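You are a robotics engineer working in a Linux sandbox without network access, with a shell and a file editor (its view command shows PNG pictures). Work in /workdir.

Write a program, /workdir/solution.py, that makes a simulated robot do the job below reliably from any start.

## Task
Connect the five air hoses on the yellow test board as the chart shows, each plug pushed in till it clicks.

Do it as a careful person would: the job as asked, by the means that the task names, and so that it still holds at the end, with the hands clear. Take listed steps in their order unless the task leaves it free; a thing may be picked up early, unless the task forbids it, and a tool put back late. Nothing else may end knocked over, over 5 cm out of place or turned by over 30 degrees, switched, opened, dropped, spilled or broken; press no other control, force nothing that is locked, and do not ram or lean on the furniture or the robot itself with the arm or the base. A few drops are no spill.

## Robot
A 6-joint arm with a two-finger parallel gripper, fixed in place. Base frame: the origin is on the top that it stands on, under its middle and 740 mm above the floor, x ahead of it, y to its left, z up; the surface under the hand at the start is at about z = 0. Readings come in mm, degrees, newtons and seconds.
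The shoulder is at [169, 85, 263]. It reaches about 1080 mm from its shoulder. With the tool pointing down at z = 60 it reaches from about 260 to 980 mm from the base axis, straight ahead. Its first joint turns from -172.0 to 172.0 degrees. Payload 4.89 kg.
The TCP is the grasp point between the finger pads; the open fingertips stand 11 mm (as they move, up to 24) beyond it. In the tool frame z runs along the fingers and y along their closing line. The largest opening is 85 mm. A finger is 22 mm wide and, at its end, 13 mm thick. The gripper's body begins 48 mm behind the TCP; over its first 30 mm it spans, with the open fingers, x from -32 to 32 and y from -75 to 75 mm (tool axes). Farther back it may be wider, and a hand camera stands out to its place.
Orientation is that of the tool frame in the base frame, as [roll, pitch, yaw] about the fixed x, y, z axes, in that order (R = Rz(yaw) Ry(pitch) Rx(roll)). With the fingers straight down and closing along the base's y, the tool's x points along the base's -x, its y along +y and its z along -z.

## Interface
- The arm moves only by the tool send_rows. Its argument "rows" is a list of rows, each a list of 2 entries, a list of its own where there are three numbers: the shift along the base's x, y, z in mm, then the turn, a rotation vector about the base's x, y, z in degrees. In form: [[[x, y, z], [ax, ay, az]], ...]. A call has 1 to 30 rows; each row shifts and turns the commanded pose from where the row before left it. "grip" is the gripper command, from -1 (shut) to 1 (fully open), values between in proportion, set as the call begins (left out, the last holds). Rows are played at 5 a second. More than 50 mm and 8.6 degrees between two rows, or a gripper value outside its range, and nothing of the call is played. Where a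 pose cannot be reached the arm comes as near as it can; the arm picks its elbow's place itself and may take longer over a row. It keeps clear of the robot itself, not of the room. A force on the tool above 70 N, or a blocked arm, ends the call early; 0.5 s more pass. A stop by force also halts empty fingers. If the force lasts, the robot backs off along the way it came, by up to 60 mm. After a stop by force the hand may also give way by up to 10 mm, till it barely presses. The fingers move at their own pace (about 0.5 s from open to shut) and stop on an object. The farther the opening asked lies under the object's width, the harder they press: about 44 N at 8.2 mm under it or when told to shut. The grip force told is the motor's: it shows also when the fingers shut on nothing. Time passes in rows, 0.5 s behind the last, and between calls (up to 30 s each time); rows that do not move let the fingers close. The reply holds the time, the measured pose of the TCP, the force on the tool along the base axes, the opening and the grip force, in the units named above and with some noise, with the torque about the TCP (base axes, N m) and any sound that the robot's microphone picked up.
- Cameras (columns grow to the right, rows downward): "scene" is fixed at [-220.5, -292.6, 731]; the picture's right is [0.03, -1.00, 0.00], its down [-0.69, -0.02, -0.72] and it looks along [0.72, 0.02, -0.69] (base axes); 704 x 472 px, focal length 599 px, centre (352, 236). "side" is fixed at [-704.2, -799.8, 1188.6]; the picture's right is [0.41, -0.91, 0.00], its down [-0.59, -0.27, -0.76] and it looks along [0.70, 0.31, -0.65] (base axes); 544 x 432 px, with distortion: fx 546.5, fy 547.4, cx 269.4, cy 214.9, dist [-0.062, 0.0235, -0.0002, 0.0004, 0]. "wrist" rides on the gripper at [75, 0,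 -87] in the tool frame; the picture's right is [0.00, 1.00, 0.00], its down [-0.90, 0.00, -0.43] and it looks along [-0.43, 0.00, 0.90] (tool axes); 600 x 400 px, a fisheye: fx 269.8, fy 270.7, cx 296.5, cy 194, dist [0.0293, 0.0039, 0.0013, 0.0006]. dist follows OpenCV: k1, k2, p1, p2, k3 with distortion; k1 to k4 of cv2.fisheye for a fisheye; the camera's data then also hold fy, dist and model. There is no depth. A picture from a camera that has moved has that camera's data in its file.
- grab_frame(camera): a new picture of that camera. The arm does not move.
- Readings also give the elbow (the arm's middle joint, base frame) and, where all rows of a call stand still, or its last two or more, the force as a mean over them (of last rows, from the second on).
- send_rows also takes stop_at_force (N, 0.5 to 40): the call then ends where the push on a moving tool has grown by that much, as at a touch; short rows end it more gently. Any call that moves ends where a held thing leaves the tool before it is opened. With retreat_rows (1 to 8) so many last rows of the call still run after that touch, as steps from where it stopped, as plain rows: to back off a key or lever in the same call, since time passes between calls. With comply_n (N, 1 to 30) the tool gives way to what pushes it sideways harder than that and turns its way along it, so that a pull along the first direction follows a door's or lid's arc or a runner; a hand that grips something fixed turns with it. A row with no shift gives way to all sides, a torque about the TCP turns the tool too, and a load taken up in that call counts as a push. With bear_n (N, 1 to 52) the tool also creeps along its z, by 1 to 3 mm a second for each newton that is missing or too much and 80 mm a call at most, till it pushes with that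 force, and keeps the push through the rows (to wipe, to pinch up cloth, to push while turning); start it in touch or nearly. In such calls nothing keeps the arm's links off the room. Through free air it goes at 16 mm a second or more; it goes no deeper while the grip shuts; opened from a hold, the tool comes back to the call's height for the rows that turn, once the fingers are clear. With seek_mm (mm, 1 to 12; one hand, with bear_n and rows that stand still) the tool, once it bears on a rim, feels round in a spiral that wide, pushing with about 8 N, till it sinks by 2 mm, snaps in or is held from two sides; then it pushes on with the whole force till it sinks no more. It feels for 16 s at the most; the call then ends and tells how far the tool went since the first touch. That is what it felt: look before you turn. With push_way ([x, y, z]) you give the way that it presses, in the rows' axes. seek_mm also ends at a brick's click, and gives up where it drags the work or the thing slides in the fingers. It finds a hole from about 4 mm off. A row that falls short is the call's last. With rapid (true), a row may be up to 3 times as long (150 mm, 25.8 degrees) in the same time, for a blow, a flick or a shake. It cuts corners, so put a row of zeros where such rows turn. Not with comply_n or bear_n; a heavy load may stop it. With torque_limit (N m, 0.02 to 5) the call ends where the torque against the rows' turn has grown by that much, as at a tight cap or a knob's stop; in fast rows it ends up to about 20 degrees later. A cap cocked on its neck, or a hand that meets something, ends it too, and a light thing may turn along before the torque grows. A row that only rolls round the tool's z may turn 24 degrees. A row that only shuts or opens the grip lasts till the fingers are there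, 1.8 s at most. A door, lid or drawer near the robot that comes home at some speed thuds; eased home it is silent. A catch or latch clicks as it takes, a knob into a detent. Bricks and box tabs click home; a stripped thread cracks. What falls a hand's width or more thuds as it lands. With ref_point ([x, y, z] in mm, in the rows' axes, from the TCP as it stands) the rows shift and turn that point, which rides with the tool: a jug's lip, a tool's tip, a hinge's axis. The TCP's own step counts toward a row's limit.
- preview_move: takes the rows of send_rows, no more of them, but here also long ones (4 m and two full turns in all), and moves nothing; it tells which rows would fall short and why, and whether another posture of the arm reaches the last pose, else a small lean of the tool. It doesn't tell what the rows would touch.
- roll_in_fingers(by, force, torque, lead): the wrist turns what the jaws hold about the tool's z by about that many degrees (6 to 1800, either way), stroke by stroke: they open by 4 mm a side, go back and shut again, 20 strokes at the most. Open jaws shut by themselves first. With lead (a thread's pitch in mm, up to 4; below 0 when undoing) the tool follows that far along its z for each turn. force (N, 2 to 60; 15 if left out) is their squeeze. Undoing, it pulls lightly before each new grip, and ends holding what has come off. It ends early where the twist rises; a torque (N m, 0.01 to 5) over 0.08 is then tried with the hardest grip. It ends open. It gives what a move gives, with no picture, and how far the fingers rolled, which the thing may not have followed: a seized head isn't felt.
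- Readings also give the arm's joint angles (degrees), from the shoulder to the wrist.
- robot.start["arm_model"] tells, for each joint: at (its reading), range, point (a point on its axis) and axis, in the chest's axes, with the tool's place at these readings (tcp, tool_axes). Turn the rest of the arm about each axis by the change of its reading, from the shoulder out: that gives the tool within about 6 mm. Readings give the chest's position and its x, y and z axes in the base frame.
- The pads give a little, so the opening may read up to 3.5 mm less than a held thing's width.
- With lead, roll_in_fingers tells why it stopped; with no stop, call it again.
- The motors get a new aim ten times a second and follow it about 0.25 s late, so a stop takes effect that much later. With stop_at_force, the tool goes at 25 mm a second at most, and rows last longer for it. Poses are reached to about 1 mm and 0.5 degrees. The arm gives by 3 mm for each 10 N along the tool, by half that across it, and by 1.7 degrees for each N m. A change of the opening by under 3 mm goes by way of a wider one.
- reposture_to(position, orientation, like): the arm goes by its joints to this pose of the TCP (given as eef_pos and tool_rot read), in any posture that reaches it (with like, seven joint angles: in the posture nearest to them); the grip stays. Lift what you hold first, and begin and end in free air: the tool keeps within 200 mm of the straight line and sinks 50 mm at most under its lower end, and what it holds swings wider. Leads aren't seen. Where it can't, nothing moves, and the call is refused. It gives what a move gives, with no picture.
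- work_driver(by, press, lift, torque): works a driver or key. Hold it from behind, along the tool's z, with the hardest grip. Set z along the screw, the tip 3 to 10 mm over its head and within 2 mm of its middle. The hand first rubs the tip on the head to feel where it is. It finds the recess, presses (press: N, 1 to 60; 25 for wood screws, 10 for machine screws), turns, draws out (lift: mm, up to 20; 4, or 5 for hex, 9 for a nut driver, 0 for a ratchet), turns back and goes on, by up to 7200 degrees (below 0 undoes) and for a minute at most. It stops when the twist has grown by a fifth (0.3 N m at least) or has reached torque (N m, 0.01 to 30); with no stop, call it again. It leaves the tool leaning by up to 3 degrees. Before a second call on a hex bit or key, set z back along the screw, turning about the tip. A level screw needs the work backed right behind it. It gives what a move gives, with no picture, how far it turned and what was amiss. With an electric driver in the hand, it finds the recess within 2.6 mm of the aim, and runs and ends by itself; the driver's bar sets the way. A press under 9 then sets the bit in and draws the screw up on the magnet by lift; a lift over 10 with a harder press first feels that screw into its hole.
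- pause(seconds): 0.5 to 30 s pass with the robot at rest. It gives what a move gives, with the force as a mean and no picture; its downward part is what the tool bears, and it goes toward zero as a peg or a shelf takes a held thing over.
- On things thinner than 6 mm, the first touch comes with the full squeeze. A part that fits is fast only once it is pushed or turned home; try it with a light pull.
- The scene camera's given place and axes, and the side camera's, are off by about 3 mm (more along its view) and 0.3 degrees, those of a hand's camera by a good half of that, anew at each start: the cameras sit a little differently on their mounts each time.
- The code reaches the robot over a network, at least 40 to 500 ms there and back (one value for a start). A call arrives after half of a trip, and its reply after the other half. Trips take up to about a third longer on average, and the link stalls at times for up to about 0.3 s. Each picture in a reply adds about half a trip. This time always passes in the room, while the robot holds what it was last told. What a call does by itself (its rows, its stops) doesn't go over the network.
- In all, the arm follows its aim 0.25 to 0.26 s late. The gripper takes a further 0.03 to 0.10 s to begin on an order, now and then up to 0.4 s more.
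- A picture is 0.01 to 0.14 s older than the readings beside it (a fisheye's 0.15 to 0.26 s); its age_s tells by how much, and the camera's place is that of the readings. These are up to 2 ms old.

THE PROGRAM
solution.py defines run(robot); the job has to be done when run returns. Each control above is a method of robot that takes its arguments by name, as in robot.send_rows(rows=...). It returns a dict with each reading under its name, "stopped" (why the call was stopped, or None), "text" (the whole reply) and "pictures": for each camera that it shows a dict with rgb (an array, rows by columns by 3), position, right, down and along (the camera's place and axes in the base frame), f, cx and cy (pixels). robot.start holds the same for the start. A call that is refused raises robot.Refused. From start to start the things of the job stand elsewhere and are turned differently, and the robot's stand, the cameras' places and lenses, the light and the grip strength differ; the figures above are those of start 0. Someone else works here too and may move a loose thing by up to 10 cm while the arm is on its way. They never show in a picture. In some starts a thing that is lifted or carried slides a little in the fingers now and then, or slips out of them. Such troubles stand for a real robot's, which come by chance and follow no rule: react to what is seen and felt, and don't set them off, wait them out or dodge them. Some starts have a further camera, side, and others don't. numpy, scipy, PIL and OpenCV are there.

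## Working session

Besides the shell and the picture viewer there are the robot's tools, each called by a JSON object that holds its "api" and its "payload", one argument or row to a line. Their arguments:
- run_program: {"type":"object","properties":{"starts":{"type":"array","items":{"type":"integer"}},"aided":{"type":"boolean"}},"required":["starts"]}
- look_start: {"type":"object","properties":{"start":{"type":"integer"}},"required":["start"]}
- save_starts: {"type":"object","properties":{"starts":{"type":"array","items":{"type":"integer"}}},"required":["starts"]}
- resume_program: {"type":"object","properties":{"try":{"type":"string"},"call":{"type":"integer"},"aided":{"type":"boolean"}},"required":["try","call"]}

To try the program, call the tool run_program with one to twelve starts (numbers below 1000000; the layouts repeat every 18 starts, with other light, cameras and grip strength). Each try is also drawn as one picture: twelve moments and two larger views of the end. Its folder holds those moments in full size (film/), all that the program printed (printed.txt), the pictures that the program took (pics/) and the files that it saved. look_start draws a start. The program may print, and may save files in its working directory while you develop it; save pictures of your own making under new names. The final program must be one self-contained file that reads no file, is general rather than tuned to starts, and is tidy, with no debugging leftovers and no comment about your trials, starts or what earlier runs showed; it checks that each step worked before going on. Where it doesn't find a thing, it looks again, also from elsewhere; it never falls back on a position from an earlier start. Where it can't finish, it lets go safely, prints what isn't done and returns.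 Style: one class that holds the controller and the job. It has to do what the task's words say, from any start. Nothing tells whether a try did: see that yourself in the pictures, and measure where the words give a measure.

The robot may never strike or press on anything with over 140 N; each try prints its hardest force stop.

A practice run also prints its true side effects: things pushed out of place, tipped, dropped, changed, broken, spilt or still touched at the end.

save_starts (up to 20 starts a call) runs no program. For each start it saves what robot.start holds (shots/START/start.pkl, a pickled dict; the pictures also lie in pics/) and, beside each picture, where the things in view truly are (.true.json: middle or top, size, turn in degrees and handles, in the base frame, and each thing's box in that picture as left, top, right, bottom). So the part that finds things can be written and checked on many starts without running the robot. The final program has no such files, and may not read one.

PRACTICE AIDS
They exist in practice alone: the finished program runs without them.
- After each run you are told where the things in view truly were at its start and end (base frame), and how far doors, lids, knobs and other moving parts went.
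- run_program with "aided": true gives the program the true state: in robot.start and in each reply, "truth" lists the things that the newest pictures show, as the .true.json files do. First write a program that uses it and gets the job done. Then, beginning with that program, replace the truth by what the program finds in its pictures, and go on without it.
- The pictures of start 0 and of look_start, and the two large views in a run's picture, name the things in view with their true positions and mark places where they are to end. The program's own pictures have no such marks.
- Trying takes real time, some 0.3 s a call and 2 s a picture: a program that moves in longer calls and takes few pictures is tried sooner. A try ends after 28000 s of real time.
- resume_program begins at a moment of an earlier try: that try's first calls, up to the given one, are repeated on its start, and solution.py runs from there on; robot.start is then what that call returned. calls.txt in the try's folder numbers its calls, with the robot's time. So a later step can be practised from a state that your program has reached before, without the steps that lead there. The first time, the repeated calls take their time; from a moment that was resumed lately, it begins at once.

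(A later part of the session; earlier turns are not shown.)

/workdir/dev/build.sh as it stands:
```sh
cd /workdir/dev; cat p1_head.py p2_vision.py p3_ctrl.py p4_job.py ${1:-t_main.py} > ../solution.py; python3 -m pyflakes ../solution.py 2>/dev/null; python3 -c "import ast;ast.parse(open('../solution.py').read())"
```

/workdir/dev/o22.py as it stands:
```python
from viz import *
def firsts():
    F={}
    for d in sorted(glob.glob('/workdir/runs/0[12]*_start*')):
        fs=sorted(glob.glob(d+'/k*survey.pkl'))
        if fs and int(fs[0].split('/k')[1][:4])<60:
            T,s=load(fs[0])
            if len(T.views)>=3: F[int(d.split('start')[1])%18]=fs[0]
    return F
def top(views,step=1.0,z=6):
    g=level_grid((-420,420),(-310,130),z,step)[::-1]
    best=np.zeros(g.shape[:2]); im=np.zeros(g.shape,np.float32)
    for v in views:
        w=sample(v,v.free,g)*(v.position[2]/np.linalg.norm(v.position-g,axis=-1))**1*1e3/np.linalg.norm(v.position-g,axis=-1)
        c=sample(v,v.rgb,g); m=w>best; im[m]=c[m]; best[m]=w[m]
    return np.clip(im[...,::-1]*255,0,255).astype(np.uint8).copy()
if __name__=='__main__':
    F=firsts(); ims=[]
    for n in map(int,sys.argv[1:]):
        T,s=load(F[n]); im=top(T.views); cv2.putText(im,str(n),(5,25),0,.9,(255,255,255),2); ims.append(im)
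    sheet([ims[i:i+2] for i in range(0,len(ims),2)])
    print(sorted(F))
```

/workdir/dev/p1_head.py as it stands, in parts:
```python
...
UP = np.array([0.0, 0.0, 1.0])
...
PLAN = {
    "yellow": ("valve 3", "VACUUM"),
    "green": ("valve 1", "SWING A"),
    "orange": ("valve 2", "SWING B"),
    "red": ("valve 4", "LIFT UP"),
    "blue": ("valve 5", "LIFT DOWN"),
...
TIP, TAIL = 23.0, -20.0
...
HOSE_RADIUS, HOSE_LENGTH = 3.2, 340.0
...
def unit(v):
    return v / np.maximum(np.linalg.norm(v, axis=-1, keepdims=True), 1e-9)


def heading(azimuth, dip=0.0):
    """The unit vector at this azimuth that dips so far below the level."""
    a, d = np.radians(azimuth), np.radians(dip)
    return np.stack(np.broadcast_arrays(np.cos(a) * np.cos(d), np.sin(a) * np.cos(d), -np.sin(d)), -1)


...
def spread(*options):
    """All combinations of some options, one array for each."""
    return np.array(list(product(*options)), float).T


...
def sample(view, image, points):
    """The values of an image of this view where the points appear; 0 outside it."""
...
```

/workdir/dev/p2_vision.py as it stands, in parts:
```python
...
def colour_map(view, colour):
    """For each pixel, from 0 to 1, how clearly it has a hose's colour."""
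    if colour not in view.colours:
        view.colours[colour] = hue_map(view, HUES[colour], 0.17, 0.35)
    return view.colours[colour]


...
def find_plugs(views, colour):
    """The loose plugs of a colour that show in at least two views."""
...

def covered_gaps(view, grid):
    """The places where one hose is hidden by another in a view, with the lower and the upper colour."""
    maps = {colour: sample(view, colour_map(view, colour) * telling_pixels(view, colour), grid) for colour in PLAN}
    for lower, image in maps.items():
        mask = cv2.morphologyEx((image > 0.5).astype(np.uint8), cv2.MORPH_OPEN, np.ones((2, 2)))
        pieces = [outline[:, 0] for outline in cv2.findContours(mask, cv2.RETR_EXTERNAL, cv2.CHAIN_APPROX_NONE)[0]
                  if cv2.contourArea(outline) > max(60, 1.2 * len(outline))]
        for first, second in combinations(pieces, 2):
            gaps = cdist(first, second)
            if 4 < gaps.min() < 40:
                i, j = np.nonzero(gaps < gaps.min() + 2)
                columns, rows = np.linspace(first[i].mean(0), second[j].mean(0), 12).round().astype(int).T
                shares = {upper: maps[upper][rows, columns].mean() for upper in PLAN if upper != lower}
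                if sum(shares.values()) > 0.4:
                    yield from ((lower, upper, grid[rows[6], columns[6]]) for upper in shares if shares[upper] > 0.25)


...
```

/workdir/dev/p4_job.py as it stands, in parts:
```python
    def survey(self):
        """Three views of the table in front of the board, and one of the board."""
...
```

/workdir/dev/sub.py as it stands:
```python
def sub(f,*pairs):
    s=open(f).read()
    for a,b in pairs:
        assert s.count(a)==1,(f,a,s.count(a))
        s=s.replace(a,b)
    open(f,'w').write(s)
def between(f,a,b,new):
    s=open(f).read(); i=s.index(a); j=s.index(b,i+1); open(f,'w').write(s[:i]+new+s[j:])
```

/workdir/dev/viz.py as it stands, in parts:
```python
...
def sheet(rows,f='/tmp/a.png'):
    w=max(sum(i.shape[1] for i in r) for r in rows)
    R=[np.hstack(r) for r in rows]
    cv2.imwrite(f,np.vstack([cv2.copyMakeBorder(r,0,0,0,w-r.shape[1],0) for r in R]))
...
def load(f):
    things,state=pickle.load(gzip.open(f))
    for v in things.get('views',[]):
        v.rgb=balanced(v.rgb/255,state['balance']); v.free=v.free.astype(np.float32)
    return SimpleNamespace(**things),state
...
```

```bash
cd /workdir/dev; python3 - <<'E'
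s=open('p2_vision.py').read()
s=s[:s.index('def covered_gaps')]
s+='''def trace_hose(views, plug, edge):
    """Points 5 mm apart along the hose of a plug: of many ways, the one that keeps best to its colour."""
    ridges = [cv2.GaussianBlur(cv2.morphologyEx(colour_map(view, plug.colour), cv2.MORPH_TOPHAT, np.ones((13, 13))),
                               (0, 0), 1.2) for view in views]
    bends = spread((0, 4, -4, 9, -9, 16, -16), (0, 7, -7, 16, -16)).T
    paths, angles, scores = (plug.centre + TAIL * plug.axis)[None, None], (plug.angles[:2] * (1, -1))[None], np.zeros(1)
    for _ in range(int(HOSE_LENGTH / 5)):
        parents = np.repeat(np.arange(len(paths)), len(bends))
        angles = (angles[:, None] + bends).reshape(-1, 2)
        points = paths[parents, -1] + 5 * heading(angles[:, 0] + 180, angles[:, 1])
        sunk = (points[:, 2] < HOSE_RADIUS) & (points[:, 1] > edge)
        points[sunk, 2], angles[sunk, 1] = HOSE_RADIUS, 0
        seen = np.array([sample(view, view.free, points) for view in views])
        shown = np.array([sample(view, ridge, points) for view, ridge in zip(views, ridges)])
        scores = (scores[:, None] - (bends ** 2).sum(1) / 900).ravel() + (shown * seen).sum(0) / (seen.sum(0) + 0.5)
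        order = np.argsort(np.abs(angles[:, 1]) / 900 - scores)
        cells = np.round(np.c_[points / 2, angles / 10])[order]
        kept = order[np.sort(np.unique(cells, axis=0, return_index=True)[1])[:120]]
        paths = np.concatenate([paths[parents[kept]], points[kept, None]], 1)
        angles, scores = angles[kept], scores[kept]
    return paths[0], scores[0] / paths.shape[1]


def weakest_show(views, colour, stretch):
    """How well a hose shows, up to 1, at the spot of a stretch where it is most hidden."""
    side = unit(np.cross(stretch[-1] - stretch[0], UP))
    line = np.concatenate([np.linspace(start, end, 5) for start, end in zip(stretch, stretch[1:])])
    points = line[:, None] + np.arange(-1.5, 1.6, 0.5)[:, None] * side
    shows = [sample(view, colour_map(view, colour), points).max(1).min() for view in views
             if sample(view, view.free, line).min() > 0.9]
    return np.mean(shows) if shows else 0.0


def find_crossings(views, lines):
    """The places where one hose lies on another."""
    crossings = []
    for (first, a), (second, b) in combinations(lines.items(), 2):
        gaps = cdist(a[:, :2], b[:, :2])
        count, labels = cv2.connectedComponents((gaps < 6).astype(np.uint8))
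        for label in range(1, count):
            i, j = np.nonzero(labels == label)
            stretches = a[max(i.min() - 1, 0):i.max() + 2], b[max(j.min() - 1, 0):j.max() + 2]
            lead = weakest_show(views, first, stretches[0]) - weakest_show(views, second, stretches[1])
            if gaps[i, j].min() < 3.8:
                upper, lower = (first, second) if lead + (a[i, 2].mean() - b[j, 2].mean()) / 15 > 0 else (second, first)
                crossings.append(SimpleNamespace(upper=upper, lower=lower, place=a[i].mean(0), votes=(round(abs(float(lead)), 1), round(float((a[i, 2].mean() - b[j, 2].mean()) * np.sign(lead))))))
    return crossings
'''
open('p2_vision.py','w').write(s)
E
sh build.sh; cat > o23.py <<'E'
from o22 import *
import time
def analyse(f,draw=True):
    T,s=load(f); t=time.time()
    lines={}; info=[]
    for c in PLAN:
        if any(k in s['seated'] for k in PLAN[c]): continue
        P=find_plugs(T.views,c)
        tr=[trace_hose(T.views,p,-275) for p in P]
        if tr:
            k=int(np.argmax([x[1] for x in tr])); lines[c]=tr[k][0]
            info.append(c[0]+'/'.join(f'{x[1]:.2f}'[1:] for x in tr)+(f'({np.linalg.norm(tr[k][0][-1]-P[1-k].centre):.0f})' if len(P)==2 else ''))
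    C=find_crossings(T.views,lines)
    print(f[14:],f'{time.time()-t:.1f}s',*info,'|',*[f"{c.upper[0]}>{c.lower[0]}{c.place[:2].astype(int).tolist()}{c.votes}" for c in C])
    im=top(T.views)
    for c,l in lines.items():
        for p in l: cv2.circle(im,(int(p[0]+420),int(129-p[1])),1,(0,0,0) if p[2]<12 else (255,255,255),-1)
    return im
if __name__=='__main__':
    F=firsts()
    ims=[analyse(F[int(n)] if n.isdigit() else n) for n in sys.argv[1:]]
    sheet([ims[i:i+2] for i in range(0,len(ims),2)])
E
python3 o23.py 0 1 3 5 6 7 8 10 11 12 13 17;  python3 o23.py 2 4 9 14 15 16
```

```text
020_start0/k0035_survey.pkl 12.7s y.84/.84(21) g.76/.75(23) o.81/.81(21) r.84/.85(23) b.79/.79(21) | r>g[-25, -102](1.0, 2)
020_start1/k0034_survey.pkl 21.4s y.84/.84(22) g.82/.82(23) o.82/.81(21) r.85/.84(23) b.80/.80(22) |
016_start3/k0035_survey.pkl 10.1s y.86/.86(22) g.83/.83(23) o.83/.82(21) r.71/.52(22) b.77/.53(22) | y>b[85, -160](1.0, 5)
019_start5/k0038_survey.pkl 9.8s y.86/.85(21) g.83/.83(23) o.83/.83(22) r.84/.84(23) b.81/.81(21) |
020_start6/k0036_survey.pkl 8.0s y.80/.80(23) g.81/.81(23) o.70/.72(21) r.85/.85(22) b.75/.77(22) | g>y[-12, -158](1.0, 7) g>o[87, -245](1.0, 7) g>b[26, -185](1.0, 7)
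019_start7/k0043_survey.pkl 9.4s y.86/.85(22) g.82/.82(23) o.41/.74(22) r.75/.80(22) b.80/.80(21) | g>r[64, -85](1.0, 6) b>o[-28, -219](1.0, 2)
021_start8/k0038_survey.pkl 7.4s y.74 g.82/.83(24) o.77/.57(22) r.80/.80(25) b.79/.80(23) | g>y[82, -149](0.9, 6) b>y[-38, -190](1.0, -8) b>o[58, -199](1.0, 6)
014_start10/k0031_survey.pkl 10.2s y.80/.57(23) g.81/.81(23) o.84/.84/.11 r.84/.84(24) b.82/.82(23) | r>y[-42, -90](1.0, 5)
020_start11/k0032_survey.pkl 10.3s y.85/.85(22) g.82/.83(23) o.79/.78(21) r.85/.85(23) b.80/.80(22) |
021_start12/k0032_survey.pkl 9.4s y.77/.58(22) g.83/.83(23) o.82/.82(22) r.85/.85(23) b.80/.80(22) | b>y[0, -212](1.0, 5)
021_start13/k0034_survey.pkl 9.2s y.86/.85(22) g.82/.82(23) o.81/.81(21) r.85/.84(22) b.81/.81(21) |
021_start17/k0034_survey.pkl 7.6s y.78/.60(22) g.82/.82(24) o.75/.76(22) r.75/.73(24) b.78/.77(22) | y>o[46, -236](1.0, 6) r>y[-122, -130](1.0, 7) y>b[-46, -179](1.0, 2) g>r[-49, -102](1.0, 8)
017_start2/k0037_survey.pkl 5.3s y.81/.72(23) g.73 o.78 r.41/.62(46) b.70/.37(23) | y>o[-26, -138](1.0, 3) r>y[-76, -110](0.0, 25) g>r[-70, -104](0.7, -11) g>b[-59, -54](0.8, 32) r>o[-130, -154](1.0, 9) o>b[184, -103](1.0, 5) b>r[54, -60](1.0, 5)
018_start4/k0035_survey.pkl 5.7s y.83/.69(23) g.84/.84(22) o.79/.66(23) r.63 b.81 | g>y[-119, -106](1.0, 6) b>o[51, -220](0.9, 4)
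021_start9/k0034_survey.pkl 10.7s y.79/.69(21) g.81/.80(24) o.82/.81(23) r.53 b.76/.46(22) | o>y[-151, -209](1.0, 4) r>g[148, -126](0.9, 11) g>b[-131, -57](1.0, 6)
021_start14/k0039_survey.pkl 6.0s y.58 g.75 o.43/.63(162) r.83/.83(24) b.46 | g>y[-103, -40](0.3, 43) o>y[13, -182](0.7, -28) r>y[-45, -126](1.0, 6)
021_start15/k0042_survey.pkl 6.8s y.76/.40(23) g.82/.82(24) o.83/.83(22) r.63 b.81/.80(21) | g>y[-204, -121](1.0, -2) r>y[-58, -87](1.0, 17) g>r[-16, -115](1.0, 3)
021_start16/k0036_survey.pkl 7.3s y.74 g.82/.82(23) o.76/.43(22) r.83/.83(24) b.76/.46(23) | g>y[-70, -126](1.0, 6) r>y[-163, -94](1.0, 9) g>o[166, -158](1.0, 8) o>b[84, -198](0.8, 6)
```

View /tmp/a.png

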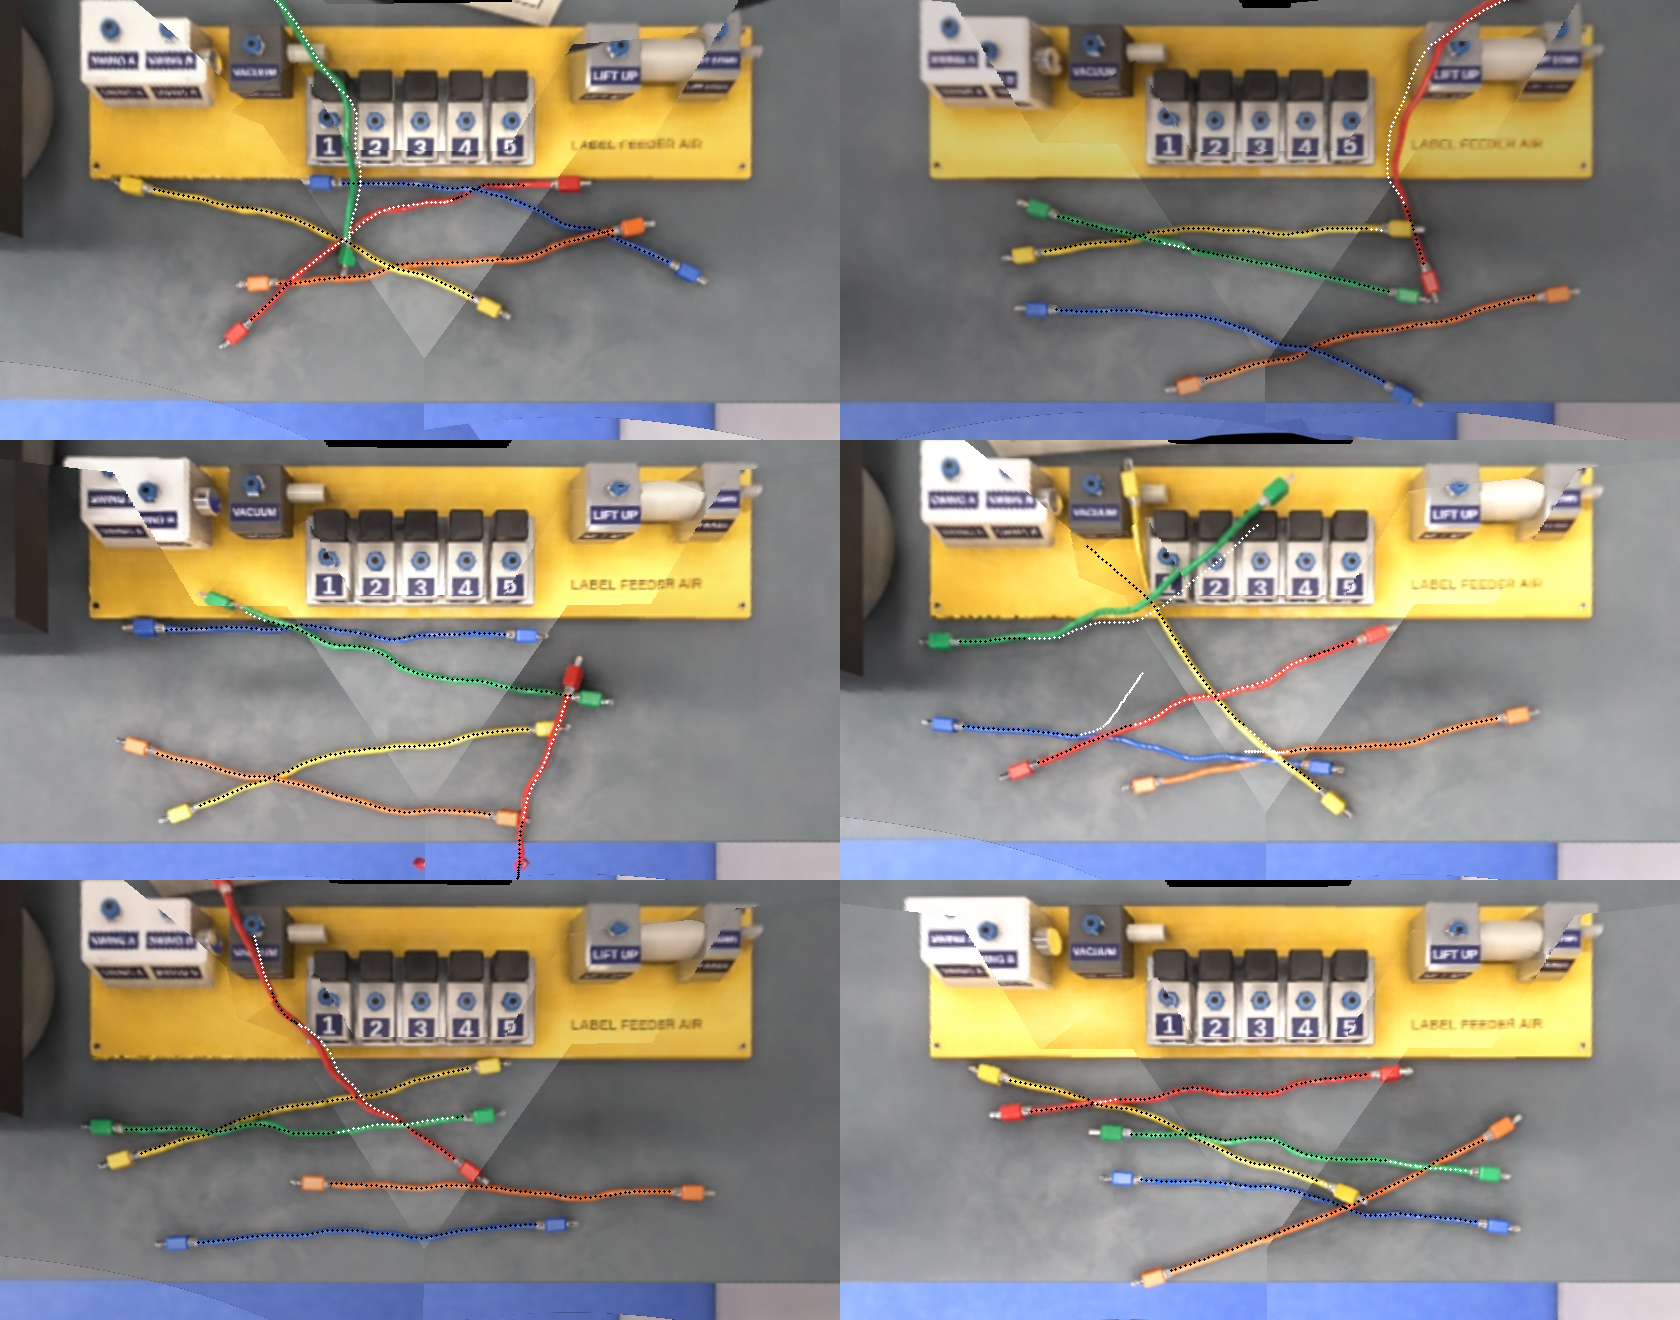

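```bash
cd /workdir/dev; python3 - <<'E'
from sub import *
sub('p2_vision.py',('''        scores = (scores[:, None] - (bends ** 2).sum(1) / 900).ravel() + (shown * seen).sum(0) / (seen.sum(0) + 0.5)
        order = np.argsort(np.abs(angles[:, 1]) / 900 - scores)
        cells = np.round(np.c_[points / 2, angles / 10])[order]
        kept = order[np.sort(np.unique(cells, axis=0, return_index=True)[1])[:120]]
''','''        scores = scores[parents] + ((shown * seen).sum(0) / (seen.sum(0) + 0.5)) ** 2
        scores -= np.tile((bends ** 2).sum(1) / 1500, len(paths)) + np.abs(points[:, 2]) / 600 + (angles[:, 1] / 100) ** 2
        order = np.argsort(-scores)
        cells = np.round(np.c_[points / (2, 2, 4), angles / (8, 20)])[order]
        kept = order[np.sort(np.unique(cells, axis=0, return_index=True)[1])[:250]]
'''))
E
sh build.sh; export OMP_NUM_THREADS=1 OPENBLAS_NUM_THREADS=1; (python3 o23.py 0 1 3 5 6 7 8 10 11 12 13 17 > /tmp/l1 &) ; sleep 45; python3 o23.py 2 4 9 14 15 16 ; sleep 3; cat /tmp/l1
```

```text
017_start2/k0037_survey.pkl 13.8s y.70/.69(23) g.47 o.66 r.62/.62(25) b.54/.54(23) | y>o[-25, -139](1.0, 4) r>y[-78, -111](0.2, -1) g>r[-70, -103](0.7, 14) g>b[-60, -54](0.8, 30) r>o[-130, -153](1.0, 7) o>b[183, -104](1.0, 6) b>r[56, -60](1.0, 6)
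018_start4/k0035_survey.pkl 14.0s y.72/.72(27) g.71/.71(22) o.67/.67(23) r.40 b.66 | g>y[-118, -108](1.0, 9) b>o[51, -220](0.9, 0)
021_start9/k0034_survey.pkl 22.7s y.66/.65(21) g.67/.67(25) o.68/.68(23) r.31 b.62/.62(22) | o>y[-148, -209](1.0, 3) r>g[146, -125](0.3, 11) g>b[-130, -57](1.0, 5)
021_start14/k0039_survey.pkl 14.0s y.46 g.53 o.63/.63(22) r.71/.70(24) b.53 | g>y[-101, -40](0.3, 42) y>o[17, -185](1.0, 12) r>y[-45, -125](1.0, 3) y>b[25, -193](1.0, 3) b>o[6, -189](0.3, 6) r>b[-155, -165](1.0, 4)
021_start15/k0042_survey.pkl 18.8s y.64/.62(23) g.68/.68(24) o.71/.71(22) r.43 b.67/.66(22) | g>y[-208, -121](1.0, 4) r>y[-59, -87](1.0, 22) g>r[-14, -115](1.0, 2)
021_start16/k0036_survey.pkl 19.7s y.61 g.69/.69(24) o.61/.61(21) r.71/.72(24) b.62/.61(22) | g>y[-69, -125](1.0, 6) r>y[-165, -93](1.0, 3) g>o[164, -158](1.0, -2) o>b[85, -198](0.8, 3)
```

```bash
cd /workdir/dev; sleep 60; cat /tmp/l1; cat > o24.py <<'E'
from viz import *
import os
fs=sorted(f for f in glob.glob('/workdir/runs/0[12]*/k*survey.pkl') if int(f.split('/')[3][:3])>=14)
for f in fs[int(sys.argv[1])::2]:
    o='/tmp/cache/'+f[14:].replace('/','_')
    if os.path.exists(o): continue
    T,s=load(f)
    loose=[c for c in PLAN if not any(k in s['seated'] for k in PLAN[c])]
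    if len(loose)<1 or int(f.split('/k')[1][:4])>900: continue
    plugs={c:find_plugs(T.views,c) for c in loose}
    lines={}; sc={}
    for c,P in plugs.items():
        tr=[trace_hose(T.views,p,-275) for p in P]
        if tr: k=int(np.argmax([x[1] for x in tr])); lines[c]=tr[k][0]; sc[c]=[x[1] for x in tr]
    pickle.dump((plugs,lines,sc,find_crossings(T.views,lines)),open(o,'wb'))
E
mkdir -p /tmp/cache; ls /workdir/runs/01[4-9]*/k0[0-8]*survey.pkl /workdir/runs/02*/k0[0-8]*survey.pkl | wc -l; export OMP_NUM_THREADS=1 OPENBLAS_NUM_THREADS=1; (python3 o24.py 0 > /tmp/l2 2>&1 &); (python3 o24.py 1 > /tmp/l3 2>&1 &) ; cut -c1-200 ../runs/021_start8/log.txt | sed -n '/^\[5[0-9][0-9]\]/,$p' | grep -v "^\[[0-9]*\] *\(lean\|hold\|steer\) " | head -130
```

```text
185
[514]  plug [-0.2, -1.2, 92.9] [160.0, 90.0, 0.0] [14.0] -0.7 0.9 true off [0.5, -0.3, -0.3, -1.0, -2.8]
[524] feel 1 True -0.32
[529] push True 2.9 [-0.3, -0.19] [0.7, 0.5, -0.7] []
[533] seek  it sank and bears again, or is h 11.12 [-0.85, -0.24] ['snap']
[535] press True 11.12 [0.3, 2.4, 1.7] ['snap']
[545] landed [18.74, -18.63, 18.0] 324.11 291.07
[558]  plug [233.6, -169.0, 13.7] [319.0, 34.0, 7.0] [0.13, 0.13, 0.1] 0.54 1.0 true off [-1.2, -0.2, -0.1, 1.4, -1.5]
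[558] grasp 1.21 {}
[578]  plug [-150.8, 68.2, 89.1] [-95.0, 90.0, 0.0] [14.1] -2.07 0.91 true off [-1.3, -0.2, -0.7, 0.0, -0.0]
[588] feel 1 True 0.87
[592] push True 2.21 [-0.77, 0.29] [-0.5, -0.3, -1.9] []
[597] seek  it sank and bears again, or is h 11.1 [-0.83, -0.93] ['snap']
[599] press True 11.04 [0.0, -0.4, 0.4] ['snap']
[614] grasps orange[-201, -161, 7]=2 green[-210, -112, 7]=2 orange[171, -90, 7]=50g green[169, -108, 7]=56o
[614] CHOSE green aside ['orange']
[629]  plug [-209.7, -111.9, 7.6] [179.0, -1.0, 4.0] [0.11, 0.11, 0.1] 0.02 1.0 true off [0.6, -0.7, -0.8, 0.8, -1.1]
[629] grasp 2.04 {}
[636] lane 2.38 [105.0, -95.0, 4.0] 180
[670] grasps orange[-192, -167, 7]=2 green[-325, -95, 7]=2 orange[184, -133, 7]=3 green[54, -98, 7]=23
[670] CHOSE green aside ['orange']
[687]  plug [-324.9, -95.4, 7.8] [179.0, 2.0, 1.0] [0.11, 0.1, 0.1] 0.14 1.0 true off [-0.6, -0.1, -0.9, 1.2, -1.2]
[687] grasp 2.04 {}
[694] lane 2.38 [105.0, -95.0, 4.0] 180
[729] grasps orange[-192, -167, 7]=2 green[-326, -95, 7]=2 orange[184, -133, 7]=3 green[53, -92, 7]=27
[729] CHOSE green  []
[745]  plug [-325.3, -95.4, 8.2] [180.0, 3.0, 1.0] [0.12, 0.11, 0.11] 0.15 1.0 true off [-0.0, -0.1, -0.2, 0.5, 0.1]
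[745] grasp 2.17 {}
[753] landing 46.3 valve 1 315.0 26.29
[781]  plug [-79.7, -0.4, 93.5] [-120.0, 90.0, 0.0] [14.1] -0.69 0.82 true off [0.2, 0.3, 0.7, 2.5, -1.4]
[790] feel 1 True -1.09
[795] push True 3.44 [-0.46, 0.18] [-0.4, -1.0, 0.2] []
[799] seek  it sank and bears again, or is h 11.68 [-0.54, -0.03] ['snap']
[801] press True 11.69 [0.1, 0.7, 0.4] ['snap']
[809] landed [-25.21, -41.44, 18.0] 330.75 258.78
[822]  plug [143.0, -124.0, 17.3] [308.0, 48.0, 33.0] [0.16, 0.15, 0.15] -0.01 1.0 true off [-1.6, -0.4, 0.4, 2.8, 4.2]
[822] grasp 28.27 {'orange': 11}
[843]  plug [-285.7, 58.9, 98.4] [-65.0, 90.0, 0.0] [19.5] 5.19 0.83 true off [6.0, 0.8, 4.9, 8.2, 10.3]
[857] feel 1 False 13.21
[863] feel -1 True 11.08
[869] push False 6.54 [0.65, 0.2] [2.0, 1.5, 0.9] []
[873] MISHAP0 rock SWING A 14 10.12 [] None
[877] MISHAP0 rock SWING A 14 10.8 [] None
[880] press False 21.45 [-6.0, -2.5, 16.6] []
[880] MISHAP0 no click SWING A
[884]  plug [-285.0, 58.4, 99.1] [-65.0, 90.0, 0.0] [14.1] 0.32 0.03 true off [-8.2, 0.3, 2.0, 1.3, 39.6]
[899] feel 1 False 13.29
[913] feel -1 False -11.04
[918] push False 7.45 [0.15, -0.07] [-0.5, -1.1, 0.2] []
[920] MISHAP0 rock SWING A 14 18.2 [] None
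[921] MISHAP0 rock SWING A 4 18.31 [] None
[922] press False 18.28 [0.8, 0.7, 9.2] []
[922] MISHAP0 no click SWING A
[926]  plug [-285.4, 58.6, 99.3] [-65.0, 90.0, 0.0] [14.1] -0.47 0.07 true off [-8.1, -0.4, -0.4, -0.0, 42.4]
[941] feel 1 False 12.42
[955] feel -1 False -12.28
[961] push False 7.94 [-0.17, 0.08] [0.8, -0.7, 0.5] []
[965] MISHAP0 rock SWING A 14 20.14 [] None
[969] MISHAP0 rock SWING A 14 24.19 [] None
[970] press True 23.9 [1.1, -0.8, 0.5] []
[970] MISHAP0 no click SWING A
[974]  plug [-284.5, 59.3, 98.8] [-65.0, 90.0, 0.0] [14.1] -9.76 0.06 true off [-10.6, 0.0, 3.9, 0.1, 43.9]
[989] feel 1 False 11.3
[1003] feel -1 False -12.46
[1008] push False 6.93 [-0.08, -0.16] [1.1, 1.1, -0.6] []
[1012] MISHAP0 rock SWING A 14 20.83 [] None
[1016] MISHAP0 rock SWING A 13 25.22 [] None
[1017] press True 24.95 [-0.1, 1.0, 0.7] []
[1017] MISHAP0 no click SWING A
[1021] MISHAP RuntimeError('the plug did not click into SWING A')
[1023] put down 321.0
[1045] landed [-34.69, 20.4, 18.0] 319.48 225.28
[1054]  plug [89.6, -146.8, 11.2] [36.0, 25.0, 4.0] [0.1, 0.12] 0.15 1.0 true off [-1.0, 0.3, -0.7, -1.9, 4.1]
[1054] dear 182.25 55.4 {'orange': 74}
[1054] MISHAP0 sweep green 319.48 303.0 -13.5 1.0 48.0 0.0 0.0
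[1078] landed [-0.53, 42.22, 18.0] 308.62 230.4
[1097]  plug [62.6, -179.7, 10.5] [19.0, 19.0, 2.0] [0.13, 0.1] 0.21 1.0 true off [-1.4, 0.4, -0.3, 0.6, 3.9]
[1097] dear 167.28 67.37 {}
[1097] MISHAP0 sweep green 308.62 321.0 -13.5 1.0 48.0 0.0 0.0
[1125] landed [19.74, 75.94, 18.0] 338.08 243.28
[1133]  plug [143.3, -93.0, 14.5] [51.0, 39.0, -3.0] [0.17, 0.15] -0.11 1.0 true off [-0.9, 0.7, -0.8, -1.0, 3.8]
[1133] dear 177.98 79.37 {'orange': 54}
[1133] MISHAP0 sweep green 338.08 321.0 -13.5 1.0 48.0 260.0 0.0
[1158] landed [-14.17, 49.72, 18.0] 328.6 224.68
[1167]  plug [110.2, -117.4, 10.3] [49.0, 25.0, 4.0] [0.11, 0.12] 0.23 1.0 true off [-1.3, 0.9, 0.1, 0.1, 4.6]
[1167] dear 177.76 91.37 {'orange': 112}
[1167] MISHAP0 sweep green 328.6 315.0 -13.5 1.0 48.0 0.0 0.0
[1192] landed [-35.23, 2.61, 18.0] 309.47 239.36
[1210]  plug [70.3, -185.3, 11.0] [17.0, 23.0, 1.0] [0.13, 0.09] 0.23 1.0 true off [-1.1, -0.0, -0.6, -0.2, 4.7]
[1210] dear 172.05 103.37 {}
[1210] MISHAP0 sweep green 309.47 327.0 -11.5 1.0 48.0 280.0 -20.0
[1231] landed [-7.92, 65.73, 18.0] 339.86 228.28
[1231] MISHAP0 replug green
[1231] grip seated valve 1 0.0 0.67 42.0 245.0
[1245] landing 84.69 valve 1 325.0 19.18
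[1267]  plug [-79.7, 0.5, 93.2] [-120.0, 90.0, 0.0] [14.2] -1.54 0.88 true off [-1.1, 0.2, 0.6, 0.0, -0.0]
[1277] feel 1 True -0.18
[1281] push True 1.89 [-0.31, 0.3] [0.1, 0.6, -0.4] []
[1286] seek  it sank and bears again, or is h 11.33 [-0.8, 0.03] ['snap']
[1287] press True 11.3 [-1.0, 0.3, 1.1] ['snap']
[1296] landed [-55.03, -8.32, 18.0] 338.06 215.55
[1313] MISHAP0 not seen green
[1319]  plug [116.7, -81.1, 9.4] [62.0, 22.0, -2.0] [0.25, 0.2] -0.07 1.0 true off [-3.6, 0.0, 0.1, -1.2, 3.5]
[1319] dear 168.96 43.37 {'orange': 126}
[1319] MISHAP0 sweep green 338.06 321.0 -13.5 1.0 48.0 260.0 0.0
[1344] landed [-11.59, 49.21, 18.0] 328.83 227.15
[1354]  plug [113.0, -117.9, 10.4] [49.0, 26.0, 4.0] [0.11, 0.12] 0.17 1.0 true off [-1.5, 0.5, -0.2, -1.7, 4.1]
[1354] dear 146.13 55.37 {}
[1354] MISHAP0 sweep green 328.83 315.0 -13.5 1.0 48.0 0.0 0.0
[1379] landed [-15.73, 33.51, 18.0] 318.13 230.52
[1388]  plug [90.0, -154.5, 10.7] [33.0, 24.0, 3.0] [0.13, 0.1] 0.25 1.0 true off [-1.7, 0.3, -0.6, -0.1, 0.7]
[1388] dear 157.9 67.38 {}
[1388] MISHAP0 sweep green 318.13 303.0 -13.5 1.0 48.0 0.0 0.0
[1405] landed [-8.44, 29.21, 18.0] 305.14 236.08
[1423]  plug [54.0, -193.4, 11.1] [13.0, 22.0, 0.0] [0.12, 0.09] 0.22 1.0 true off [-0.8, 0.1, -0.6, 0.0, 0.3]
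[1423] dear 173.22 79.37 {}
[1423] MISHAP0 sweep green 305.14 321.0 -13.5 1.0 48.0 40.0 0.0
[1450] landed [39.6, 98.05, 18.0] 344.37 254.98
[1460]  plug [164.1, -69.6, 12.2] [51.0, 32.0, -17.0] [0.16, 0.12] 0.03 1.0 true off [-0.7, 0.2, 0.8, -1.1, 7.2]
[1460] dear 173.01 91.37 {'orange': 29}
[1460] MISHAP0 sweep green 344.37 327.0 -11.89 1.0 48.0 300.0 0.0
[1486] landed [-2.93, 56.98, 18.0] 338.28 236.08
[1502]  plug [137.0, -89.7, 13.0] [59.0, 36.0, -10.0] [0.18, 0.13] -0.27 1.0 true off [-0.7, -0.1, 1.2, 1.1, 1.7]
[1502] dear 145.1 103.37 {}
[1502] MISHAP0 sweep green 338.28 321.0 -13.5 1.0 48.0 260.0 0.0
[1526] landed [-52.44, -18.89, 18.0] 309.58 240.9
[1526] MISHAP0 replug green
[1526] grip seated valve 1 0.0 0.83 42.0 240.0
[1540] landing 124.48 valve 1 325.0 19.18
[1565]  plug [-79.2, 0.2, 92.9] [-120.0, 90.0, 0.0] [14.0] -1.29 0.91 true off [-0.4, -0.4, 0.6, 0.0, -0.0]
[1575] feel 1 True -0.22
```

```bash
cd /workdir/dev; cat /tmp/l1; cat > o25.py <<'E'
import glob,re,sys
for f in sorted(glob.glob('/workdir/runs/0*/log.txt')):
    if int(f.split('/')[3][:3])<int(sys.argv[1]): continue
    L=open(f).read().split('\n'); cur=None; out=[]
    for i,l in enumerate(L):
        w=l.split()
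        if len(w)<2: continue
        if w[1]=='plug' and 'None' not in l: lastplug=l
        if w[1]=='hold':
            ang=re.findall(r'\[([^\]]*)\]',lastplug)[2]
            cur=dict(t=w[0],op=float(w[2]),ang=ang,ev=[]); out.append(cur)
        elif cur:
            if w[1]=='plug' and '90.0, 0.0]' in l:
                m=re.search(r'\[(\d+\.\d+)\] (\S+) (\S+) true off (.*)',l)
                if m: cur['ev'].append(f'H{m[1]}/{m[2]}/{m[3]}/lean{m[4].split(",")[-1][:-1].strip()}')
            if w[1]=='feel': cur['ev'].append(f'f{w[2]}{w[3][0]}{w[4]}')
            if 'rock' in l: cur['ev'].append('rock')
            if 'no click' in l: cur['ev'].append('NO')
            if w[1]=='press' and 'snap' in l: cur['ev'].append('ok')
    for c in out:
        feels=[abs(float(re.sub(r'f-?1[TF]','',e))) for e in c['ev'] if e[0]=='f']
        if c['op']>16 or 'NO' in c['ev'] or (feels and max(feels)>5): print(f[14:26],c['t'],c['op'],c['ang'],*c['ev'][:16])
    print(f[14:26],'n',len(out))
E
python3 o25.py 17 | cut -c1-260
```

```text
017_start0/l n 15
017_start2/l [792] 14.0 349.0, 31.0, -21.0 H14.0/-0.48/0.53/lean-0.0 f1T1.4 NO H14.0/-0.41/0.54/lean-2.7 f1T0.04 ok
017_start2/l n 13
017_start4/l [203] 19.1 -150.0, 90.0, 0.0 H19.1/-1.66/0.85/lean-0.0 f1T0.08 ok
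017_start4/l [302] 19.4 307.0, 36.0, -23.0 H19.4/-1.57/0.83/lean3.0 f1T3.37 ok
017_start4/l n 7
018_start0/l [744] 15.3 339.0, 37.0, 18.0 H14.9/0.28/0.9/lean34.7 f1T9.84 NO H14.3/-0.46/0.84/lean30.7 f1T0.65 NO H14.2/-1.23/0.79/lean34.2 f1T-0.06 NO H14.2/-0.14/0.84/lean29.6 f-1T-1.78 NO
018_start0/l n 9
018_start4/l [399] 18.9 215.0, 35.0, 27.0 H18.9/-1.91/0.9/lean-0.8 f1T1.78 ok
018_start4/l n 11
019_start1/l [316] 18.7 326.0, 40.0, 15.0 H14.0/-0.56/0.91/lean10.6 f1T1.52 ok
019_start1/l [480] 20.2 305.0, 50.0, -43.0 H19.5/3.77/0.78/lean12.0 f1T10.2 ok
019_start1/l [1020] 19.5 316.0, 35.0, -18.0 H19.5/-1.0/0.81/lean-0.0 f1T0.22 ok
019_start1/l n 13
019_start11/ [247] 19.1 286.0, 42.0, 33.0 H19.1/-1.45/0.89/lean0.0 f1T1.31 ok
019_start11/ [749] 19.0 201.0, 40.0, 30.0 H19.0/-2.76/0.96/lean1.4 f1T0.55 ok
019_start11/ n 10
019_start5/l [277] 19.4 285.0, 47.0, -36.0 H19.4/-2.05/0.89/lean5.5 f1T2.3 ok
019_start5/l [557] 14.6 -2.0, -3.0, -7.0 H14.6/-1.55/0.9/lean1.5 f1T1.52 NO H14.2/-0.25/0.9/lean2.6 f1T2.47 ok
019_start5/l [894] 18.3 -125.0, 90.0, 0.0 H14.1/-0.14/0.89/lean-0.0 f1T0.86 ok
019_start5/l n 14
019_start6/l [548] 14.6 342.0, 47.0, -14.0 H14.0/-3.42/0.82/lean6.0 f1T4.58 NO H14.0/0.85/0.81/lean-3.0 f1T0.3 NO H14.0/-0.9/0.85/lean3.0 f1T-0.02 NO H14.0/0.46/0.64/lean-3.0 f1T0.3 NO
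019_start6/l [851] 18.5 -125.0, 90.0, 0.0 H18.5/-1.16/0.95/lean-0.5 f1T-0.01 ok
019_start6/l n 12
019_start7/l [157] 17.3 160.0, 90.0, 0.0 H14.1/-0.39/0.67/lean-0.0 f1T-1.57 ok
019_start7/l [239] 19.5 257.0, 36.0, 57.0 H19.5/-1.41/0.9/lean0.9 f1T-0.01 ok
019_start7/l [465] 14.1 253.0, 45.0, 8.0 H14.1/1.46/0.9/lean-2.9 f1T1.82 NO H14.1/-0.35/0.9/lean-3.9 f1T-0.03 ok
019_start7/l [1029] 19.3 333.0, 43.0, 33.0 H18.8/-0.97/0.94/lean9.8 f1T2.78 ok
019_start7/l [1108] 13.9 190.0, 2.0, 5.0 H13.9/-1.1/0.81/lean-2.9 f1T0.16 NO H13.9/-0.49/0.83/lean-0.0 f1T1.58 ok
019_start7/l [1236] 19.6 335.0, 45.0, -25.0 H19.6/-1.54/0.88/lean8.9 f1T3.33 ok
019_start7/l n 14
019_start9/l [292] 19.6 341.0, 37.0, 17.0 H19.6/-1.44/0.9/lean6.5 f1T1.04 ok
019_start9/l [378] 14.1 13.0, -1.0, -5.0 H14.1/-0.88/0.96/lean16.3 f1T-1.3 NO H14.1/-2.2/0.94/lean9.4 f1T-1.86 NO H14.1/1.53/0.84/lean15.6 f1T0.68 ok
019_start9/l n 8
020_start0/l [57] 14.0 181.0, -1.0, 6.0 H14.0/-1.43/0.66/lean-0.0 f1T0.13 H14.0/-1.19/0.49/lean-6.0 f1T-0.69 H14.0/-0.3/0.58/lean-0.0 f1T-0.42 H14.0/-1.15/0.68/lean-0.0 f1T0.31 H14.6/-2.05/0.85/lean26.8 f1T0.08 H14.5/-0.32/0.9/lean24.4 f1T-0.53 H13.9/-1.04/0.9
020_start0/l [524] 14.0 207.0, 0.0, 2.0 H14.0/-0.78/0.66/lean-3.0 f1T-0.37 H14.0/-3.52/0.95/lean8.9 f1T-4.96 H14.0/-4.95/0.53/lean-3.0 f1T-7.58 f-1T6.22 H14.0/-0.4/0.44/lean-28.0 f1T-6.15 H14.0/-8.87/0.31/lean-43.5 f1F14.47 f-1F-14.73
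020_start0/l [979] 13.8 331.0, 8.0, -8.0 H13.8/0.57/0.53/lean-0.0 f1T-1.15 H13.8/-3.24/0.4/lean-6.5 f1T-3.03 H13.8/-3.61/0.43/lean0.3 f1T0.44 H13.8/-3.63/0.51/lean-3.0 f1T-1.64 H13.8/-1.71/0.95/lean17.4 f1T0.07 H13.7/-1.61/0.92/lean6.6 f1T-1.79 H13.7/-0.79/0.9
020_start0/l n 5
020_start1/l [201] 13.6 -0.0, -2.0, -5.0 H13.6/-0.49/0.52/lean-0.0 f1T0.01 H13.6/-1.62/0.67/lean5.7 f1T1.84 H13.6/-0.53/0.78/lean6.0 f1T0.73 H14.1/-0.42/0.83/lean6.0 f1T0.6 H14.0/-3.17/0.32/lean-3.0 f1T-2.5 H14.0/-6.81/0.46/lean3.0 f1T-0.69 H14.0/-0.85/0.82/le
020_start1/l [778] 14.2 60.0, -2.0, -8.0 H14.2/-0.05/0.38/lean-2.8 f1T-0.97 H14.2/-0.14/0.42/lean0.3 f1T-0.56 H14.0/-9.74/0.37/lean-0.0 f1F13.32 f-1F-14.28 H14.0/-11.49/0.62/lean-28.0
020_start1/l n 4
020_start11/ [190] 14.2 190.0, 8.0, 6.0 H14.2/-1.57/0.81/lean-9.4 f1T-0.8 H13.9/-4.42/0.89/lean-0.0 f1T-0.67 H13.9/-0.56/0.95/lean-0.0 f1T0.52 H13.9/-0.84/0.92/lean3.0 f1T0.05 H14.0/-1.34/0.92/lean-6.7 f-1T-1.32 H14.0/-1.17/0.86/lean-7.0 f-1T-0.66 H14.2/0.48/0
020_start11/ n 4
020_start6/l [222] 14.0 354.0, -1.0, -4.0 H14.0/-1.49/0.89/lean-0.0 f1T-9.3 f-1T6.24 H14.0/-0.39/0.58/lean-9.2 f1T-10.66 f-1T9.54 H14.0/0.23/0.74/lean-9.7 f1T-5.48 H13.9/-1.15/0.6/lean-6.7 f1T-9.77 f-1T6.29 H13.9/0.45/0.66/lean-16.2 f1T-5.8 H13.9/-1.66/0.55/le
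020_start6/l n 3
021_start12/ [382] 19.9 207.0, 43.0, -37.0 H19.9/-1.98/0.92/lean2.9 f1T1.73 ok
021_start12/ [674] 18.4 342.0, 41.0, 26.0 H14.6/-1.47/0.88/lean0.3 f1T0.52 ok
021_start12/ [833] 20.0 337.0, 46.0, 28.0 H13.9/-2.43/0.8/lean13.5 f1T6.23 rock ok
021_start12/ n 12
021_start13/ [258] 19.5 302.0, 46.0, -34.0 H19.5/4.33/0.84/lean7.9 f1T7.77 rock ok
021_start13/ [573] 14.2 342.0, 45.0, -11.0 H14.2/-3.43/0.88/lean8.9 f1T4.23 rock rock NO H14.2/0.98/0.84/lean-3.0 f1T-0.67 rock rock NO H14.2/-1.34/0.86/lean0.0 f1T-2.79 rock rock ok
021_start13/ [862] 19.4 -65.0, 90.0, 0.0
021_start13/ [892] 19.2 -65.0, 90.0, 0.0
021_start13/ n 13
021_start14/ n 9
021_start15/ [833] 19.7 306.0, 46.0, 20.0 H14.1/4.57/0.82/lean9.4 f1T9.83 rock ok
021_start15/ n 12
021_start16/ [288] 19.0 223.0, 43.0, -14.0 H13.9/-3.36/0.94/lean-3.0 f1T-5.71 ok
021_start16/ [693] 19.6 341.0, 42.0, 40.0 H14.3/-2.06/0.95/lean6.0 f1T-1.64 ok
021_start16/ n 13
021_start17/ [1086] 19.8 331.0, 44.0, -31.0 H19.8/-3.04/0.84/lean6.0 f1T1.15 ok
021_start17/ n 16
021_start8/l [829] 19.5 308.0, 48.0, 33.0 H19.5/5.19/0.83/lean10.3 f1F13.21 f-1T11.08 rock rock NO H14.1/0.32/0.03/lean39.6 f1F13.29 f-1F-11.04 rock rock NO H14.1/-0.47/0.07/lean42.4 f1F12.42 f-1F-12.28 rock
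021_start8/l [2514] 19.1 205.0, 47.0, -51.0 H19.9/-2.18/0.94/lean11.8 f1T1.9 ok
021_start8/l [2614] 14.3 -0.0, 10.0, -1.0 H14.3/-2.93/0.91/lean12.4 f1T5.6 ok
021_start8/l [2695] 18.5 337.0, 53.0, -8.0 H14.6/-2.19/0.74/lean3.0 f1T0.33 ok
021_start8/l n 22
021_start9/l [550] 19.9 331.0, 40.0, 14.0
021_start9/l [578] 14.4 316.0, 35.0, 17.0 H14.1/7.31/0.86/lean5.8 f1T7.58 rock ok
021_start9/l [930] 20.1 330.0, 42.0, -43.0 H20.1/-0.24/0.84/lean-1.6 f1T-0.12 ok
021_start9/l [991] 17.9 -105.0, 90.0, 0.0
021_start9/l [1074] 20.0 -105.0, 90.0, 0.0
021_start9/l n 15
022_start8/l n 0
```

```bash
cd /workdir/dev; sleep 420; cat /tmp/l1 /tmp/l2 /tmp/l3; ls /tmp/cache | wc -l; ps aux | grep "o2[34]" | head
```

```text
020_start0/k0035_survey.pkl 17.4s y.72/.71(23) g.62/.62(24) o.67/.67(21) r.73/.73(23) b.64/.64(21) | r>g[-23, -102](1.0, 3)
020_start1/k0034_survey.pkl 28.6s y.73/.72(22) g.70/.70(24) o.68/.67(22) r.74/.74(24) b.66/.66(23) |
016_start3/k0035_survey.pkl 17.1s y.75/.75(22) g.71/.71(24) o.70/.70(21) r.60/.60(22) b.64/.64(22) | y>b[88, -161](1.0, 0)
019_start5/k0038_survey.pkl 17.4s y.75/.75(23) g.72/.72(24) o.71/.71(22) r.73/.73(23) b.67/.67(22) |
020_start6/k0036_survey.pkl 16.8s y.66/.67(23) g.68/.67(24) o.55/.56(21) r.74/.74(23) b.63/.63(22) | g>y[-12, -157](1.0, 6) g>o[86, -244](1.0, 6) g>b[28, -185](1.0, 5)
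019_start7/k0043_survey.pkl 20.8s y.75/.74(22) g.69/.69(23) o.61/.61(22) r.69/.68(24) b.66/.65(22) | g>r[61, -85](1.0, 2) b>o[-26, -219](1.0, 10)
021_start8/k0038_survey.pkl 17.1s y.63 g.70/.70(24) o.64/.64(23) r.65/.65(26) b.65/.64(23) | g>y[82, -146](1.0, 7) b>y[-37, -190](1.0, 4) b>o[58, -200](1.0, 6)
014_start10/k0031_survey.pkl 22.9s y.68/.69(23) g.68/.68(24) o.73/.72/.03 r.73/.72(25) b.68/.68(23) | r>y[-41, -90](1.0, 5)
020_start11/k0032_survey.pkl 24.1s y.74/.74(22) g.71/.71(24) o.63/.63(22) r.74/.74(23) b.66/.66(22) |
021_start12/k0032_survey.pkl 22.4s y.65/.65(23) g.71/.72(23) o.68/.69(23) r.75/.74(23) b.64/.64(21) | b>y[0, -213](1.0, 2)
021_start13/k0034_survey.pkl 20.2s y.74/.74(23) g.69/.70(24) o.67/.67(22) r.74/.74(23) b.67/.67(22) |
021_start17/k0034_survey.pkl 28.1s y.64/.64(23) g.68/.68(24) o.60/.59(23) r.63/.63(24) b.64/.64(22) | y>o[45, -235](1.0, 6) r>y[-120, -128](1.0, 5) y>b[-46, -178](1.0, 3) g>r[-49, -102](1.0, 3)
107
```

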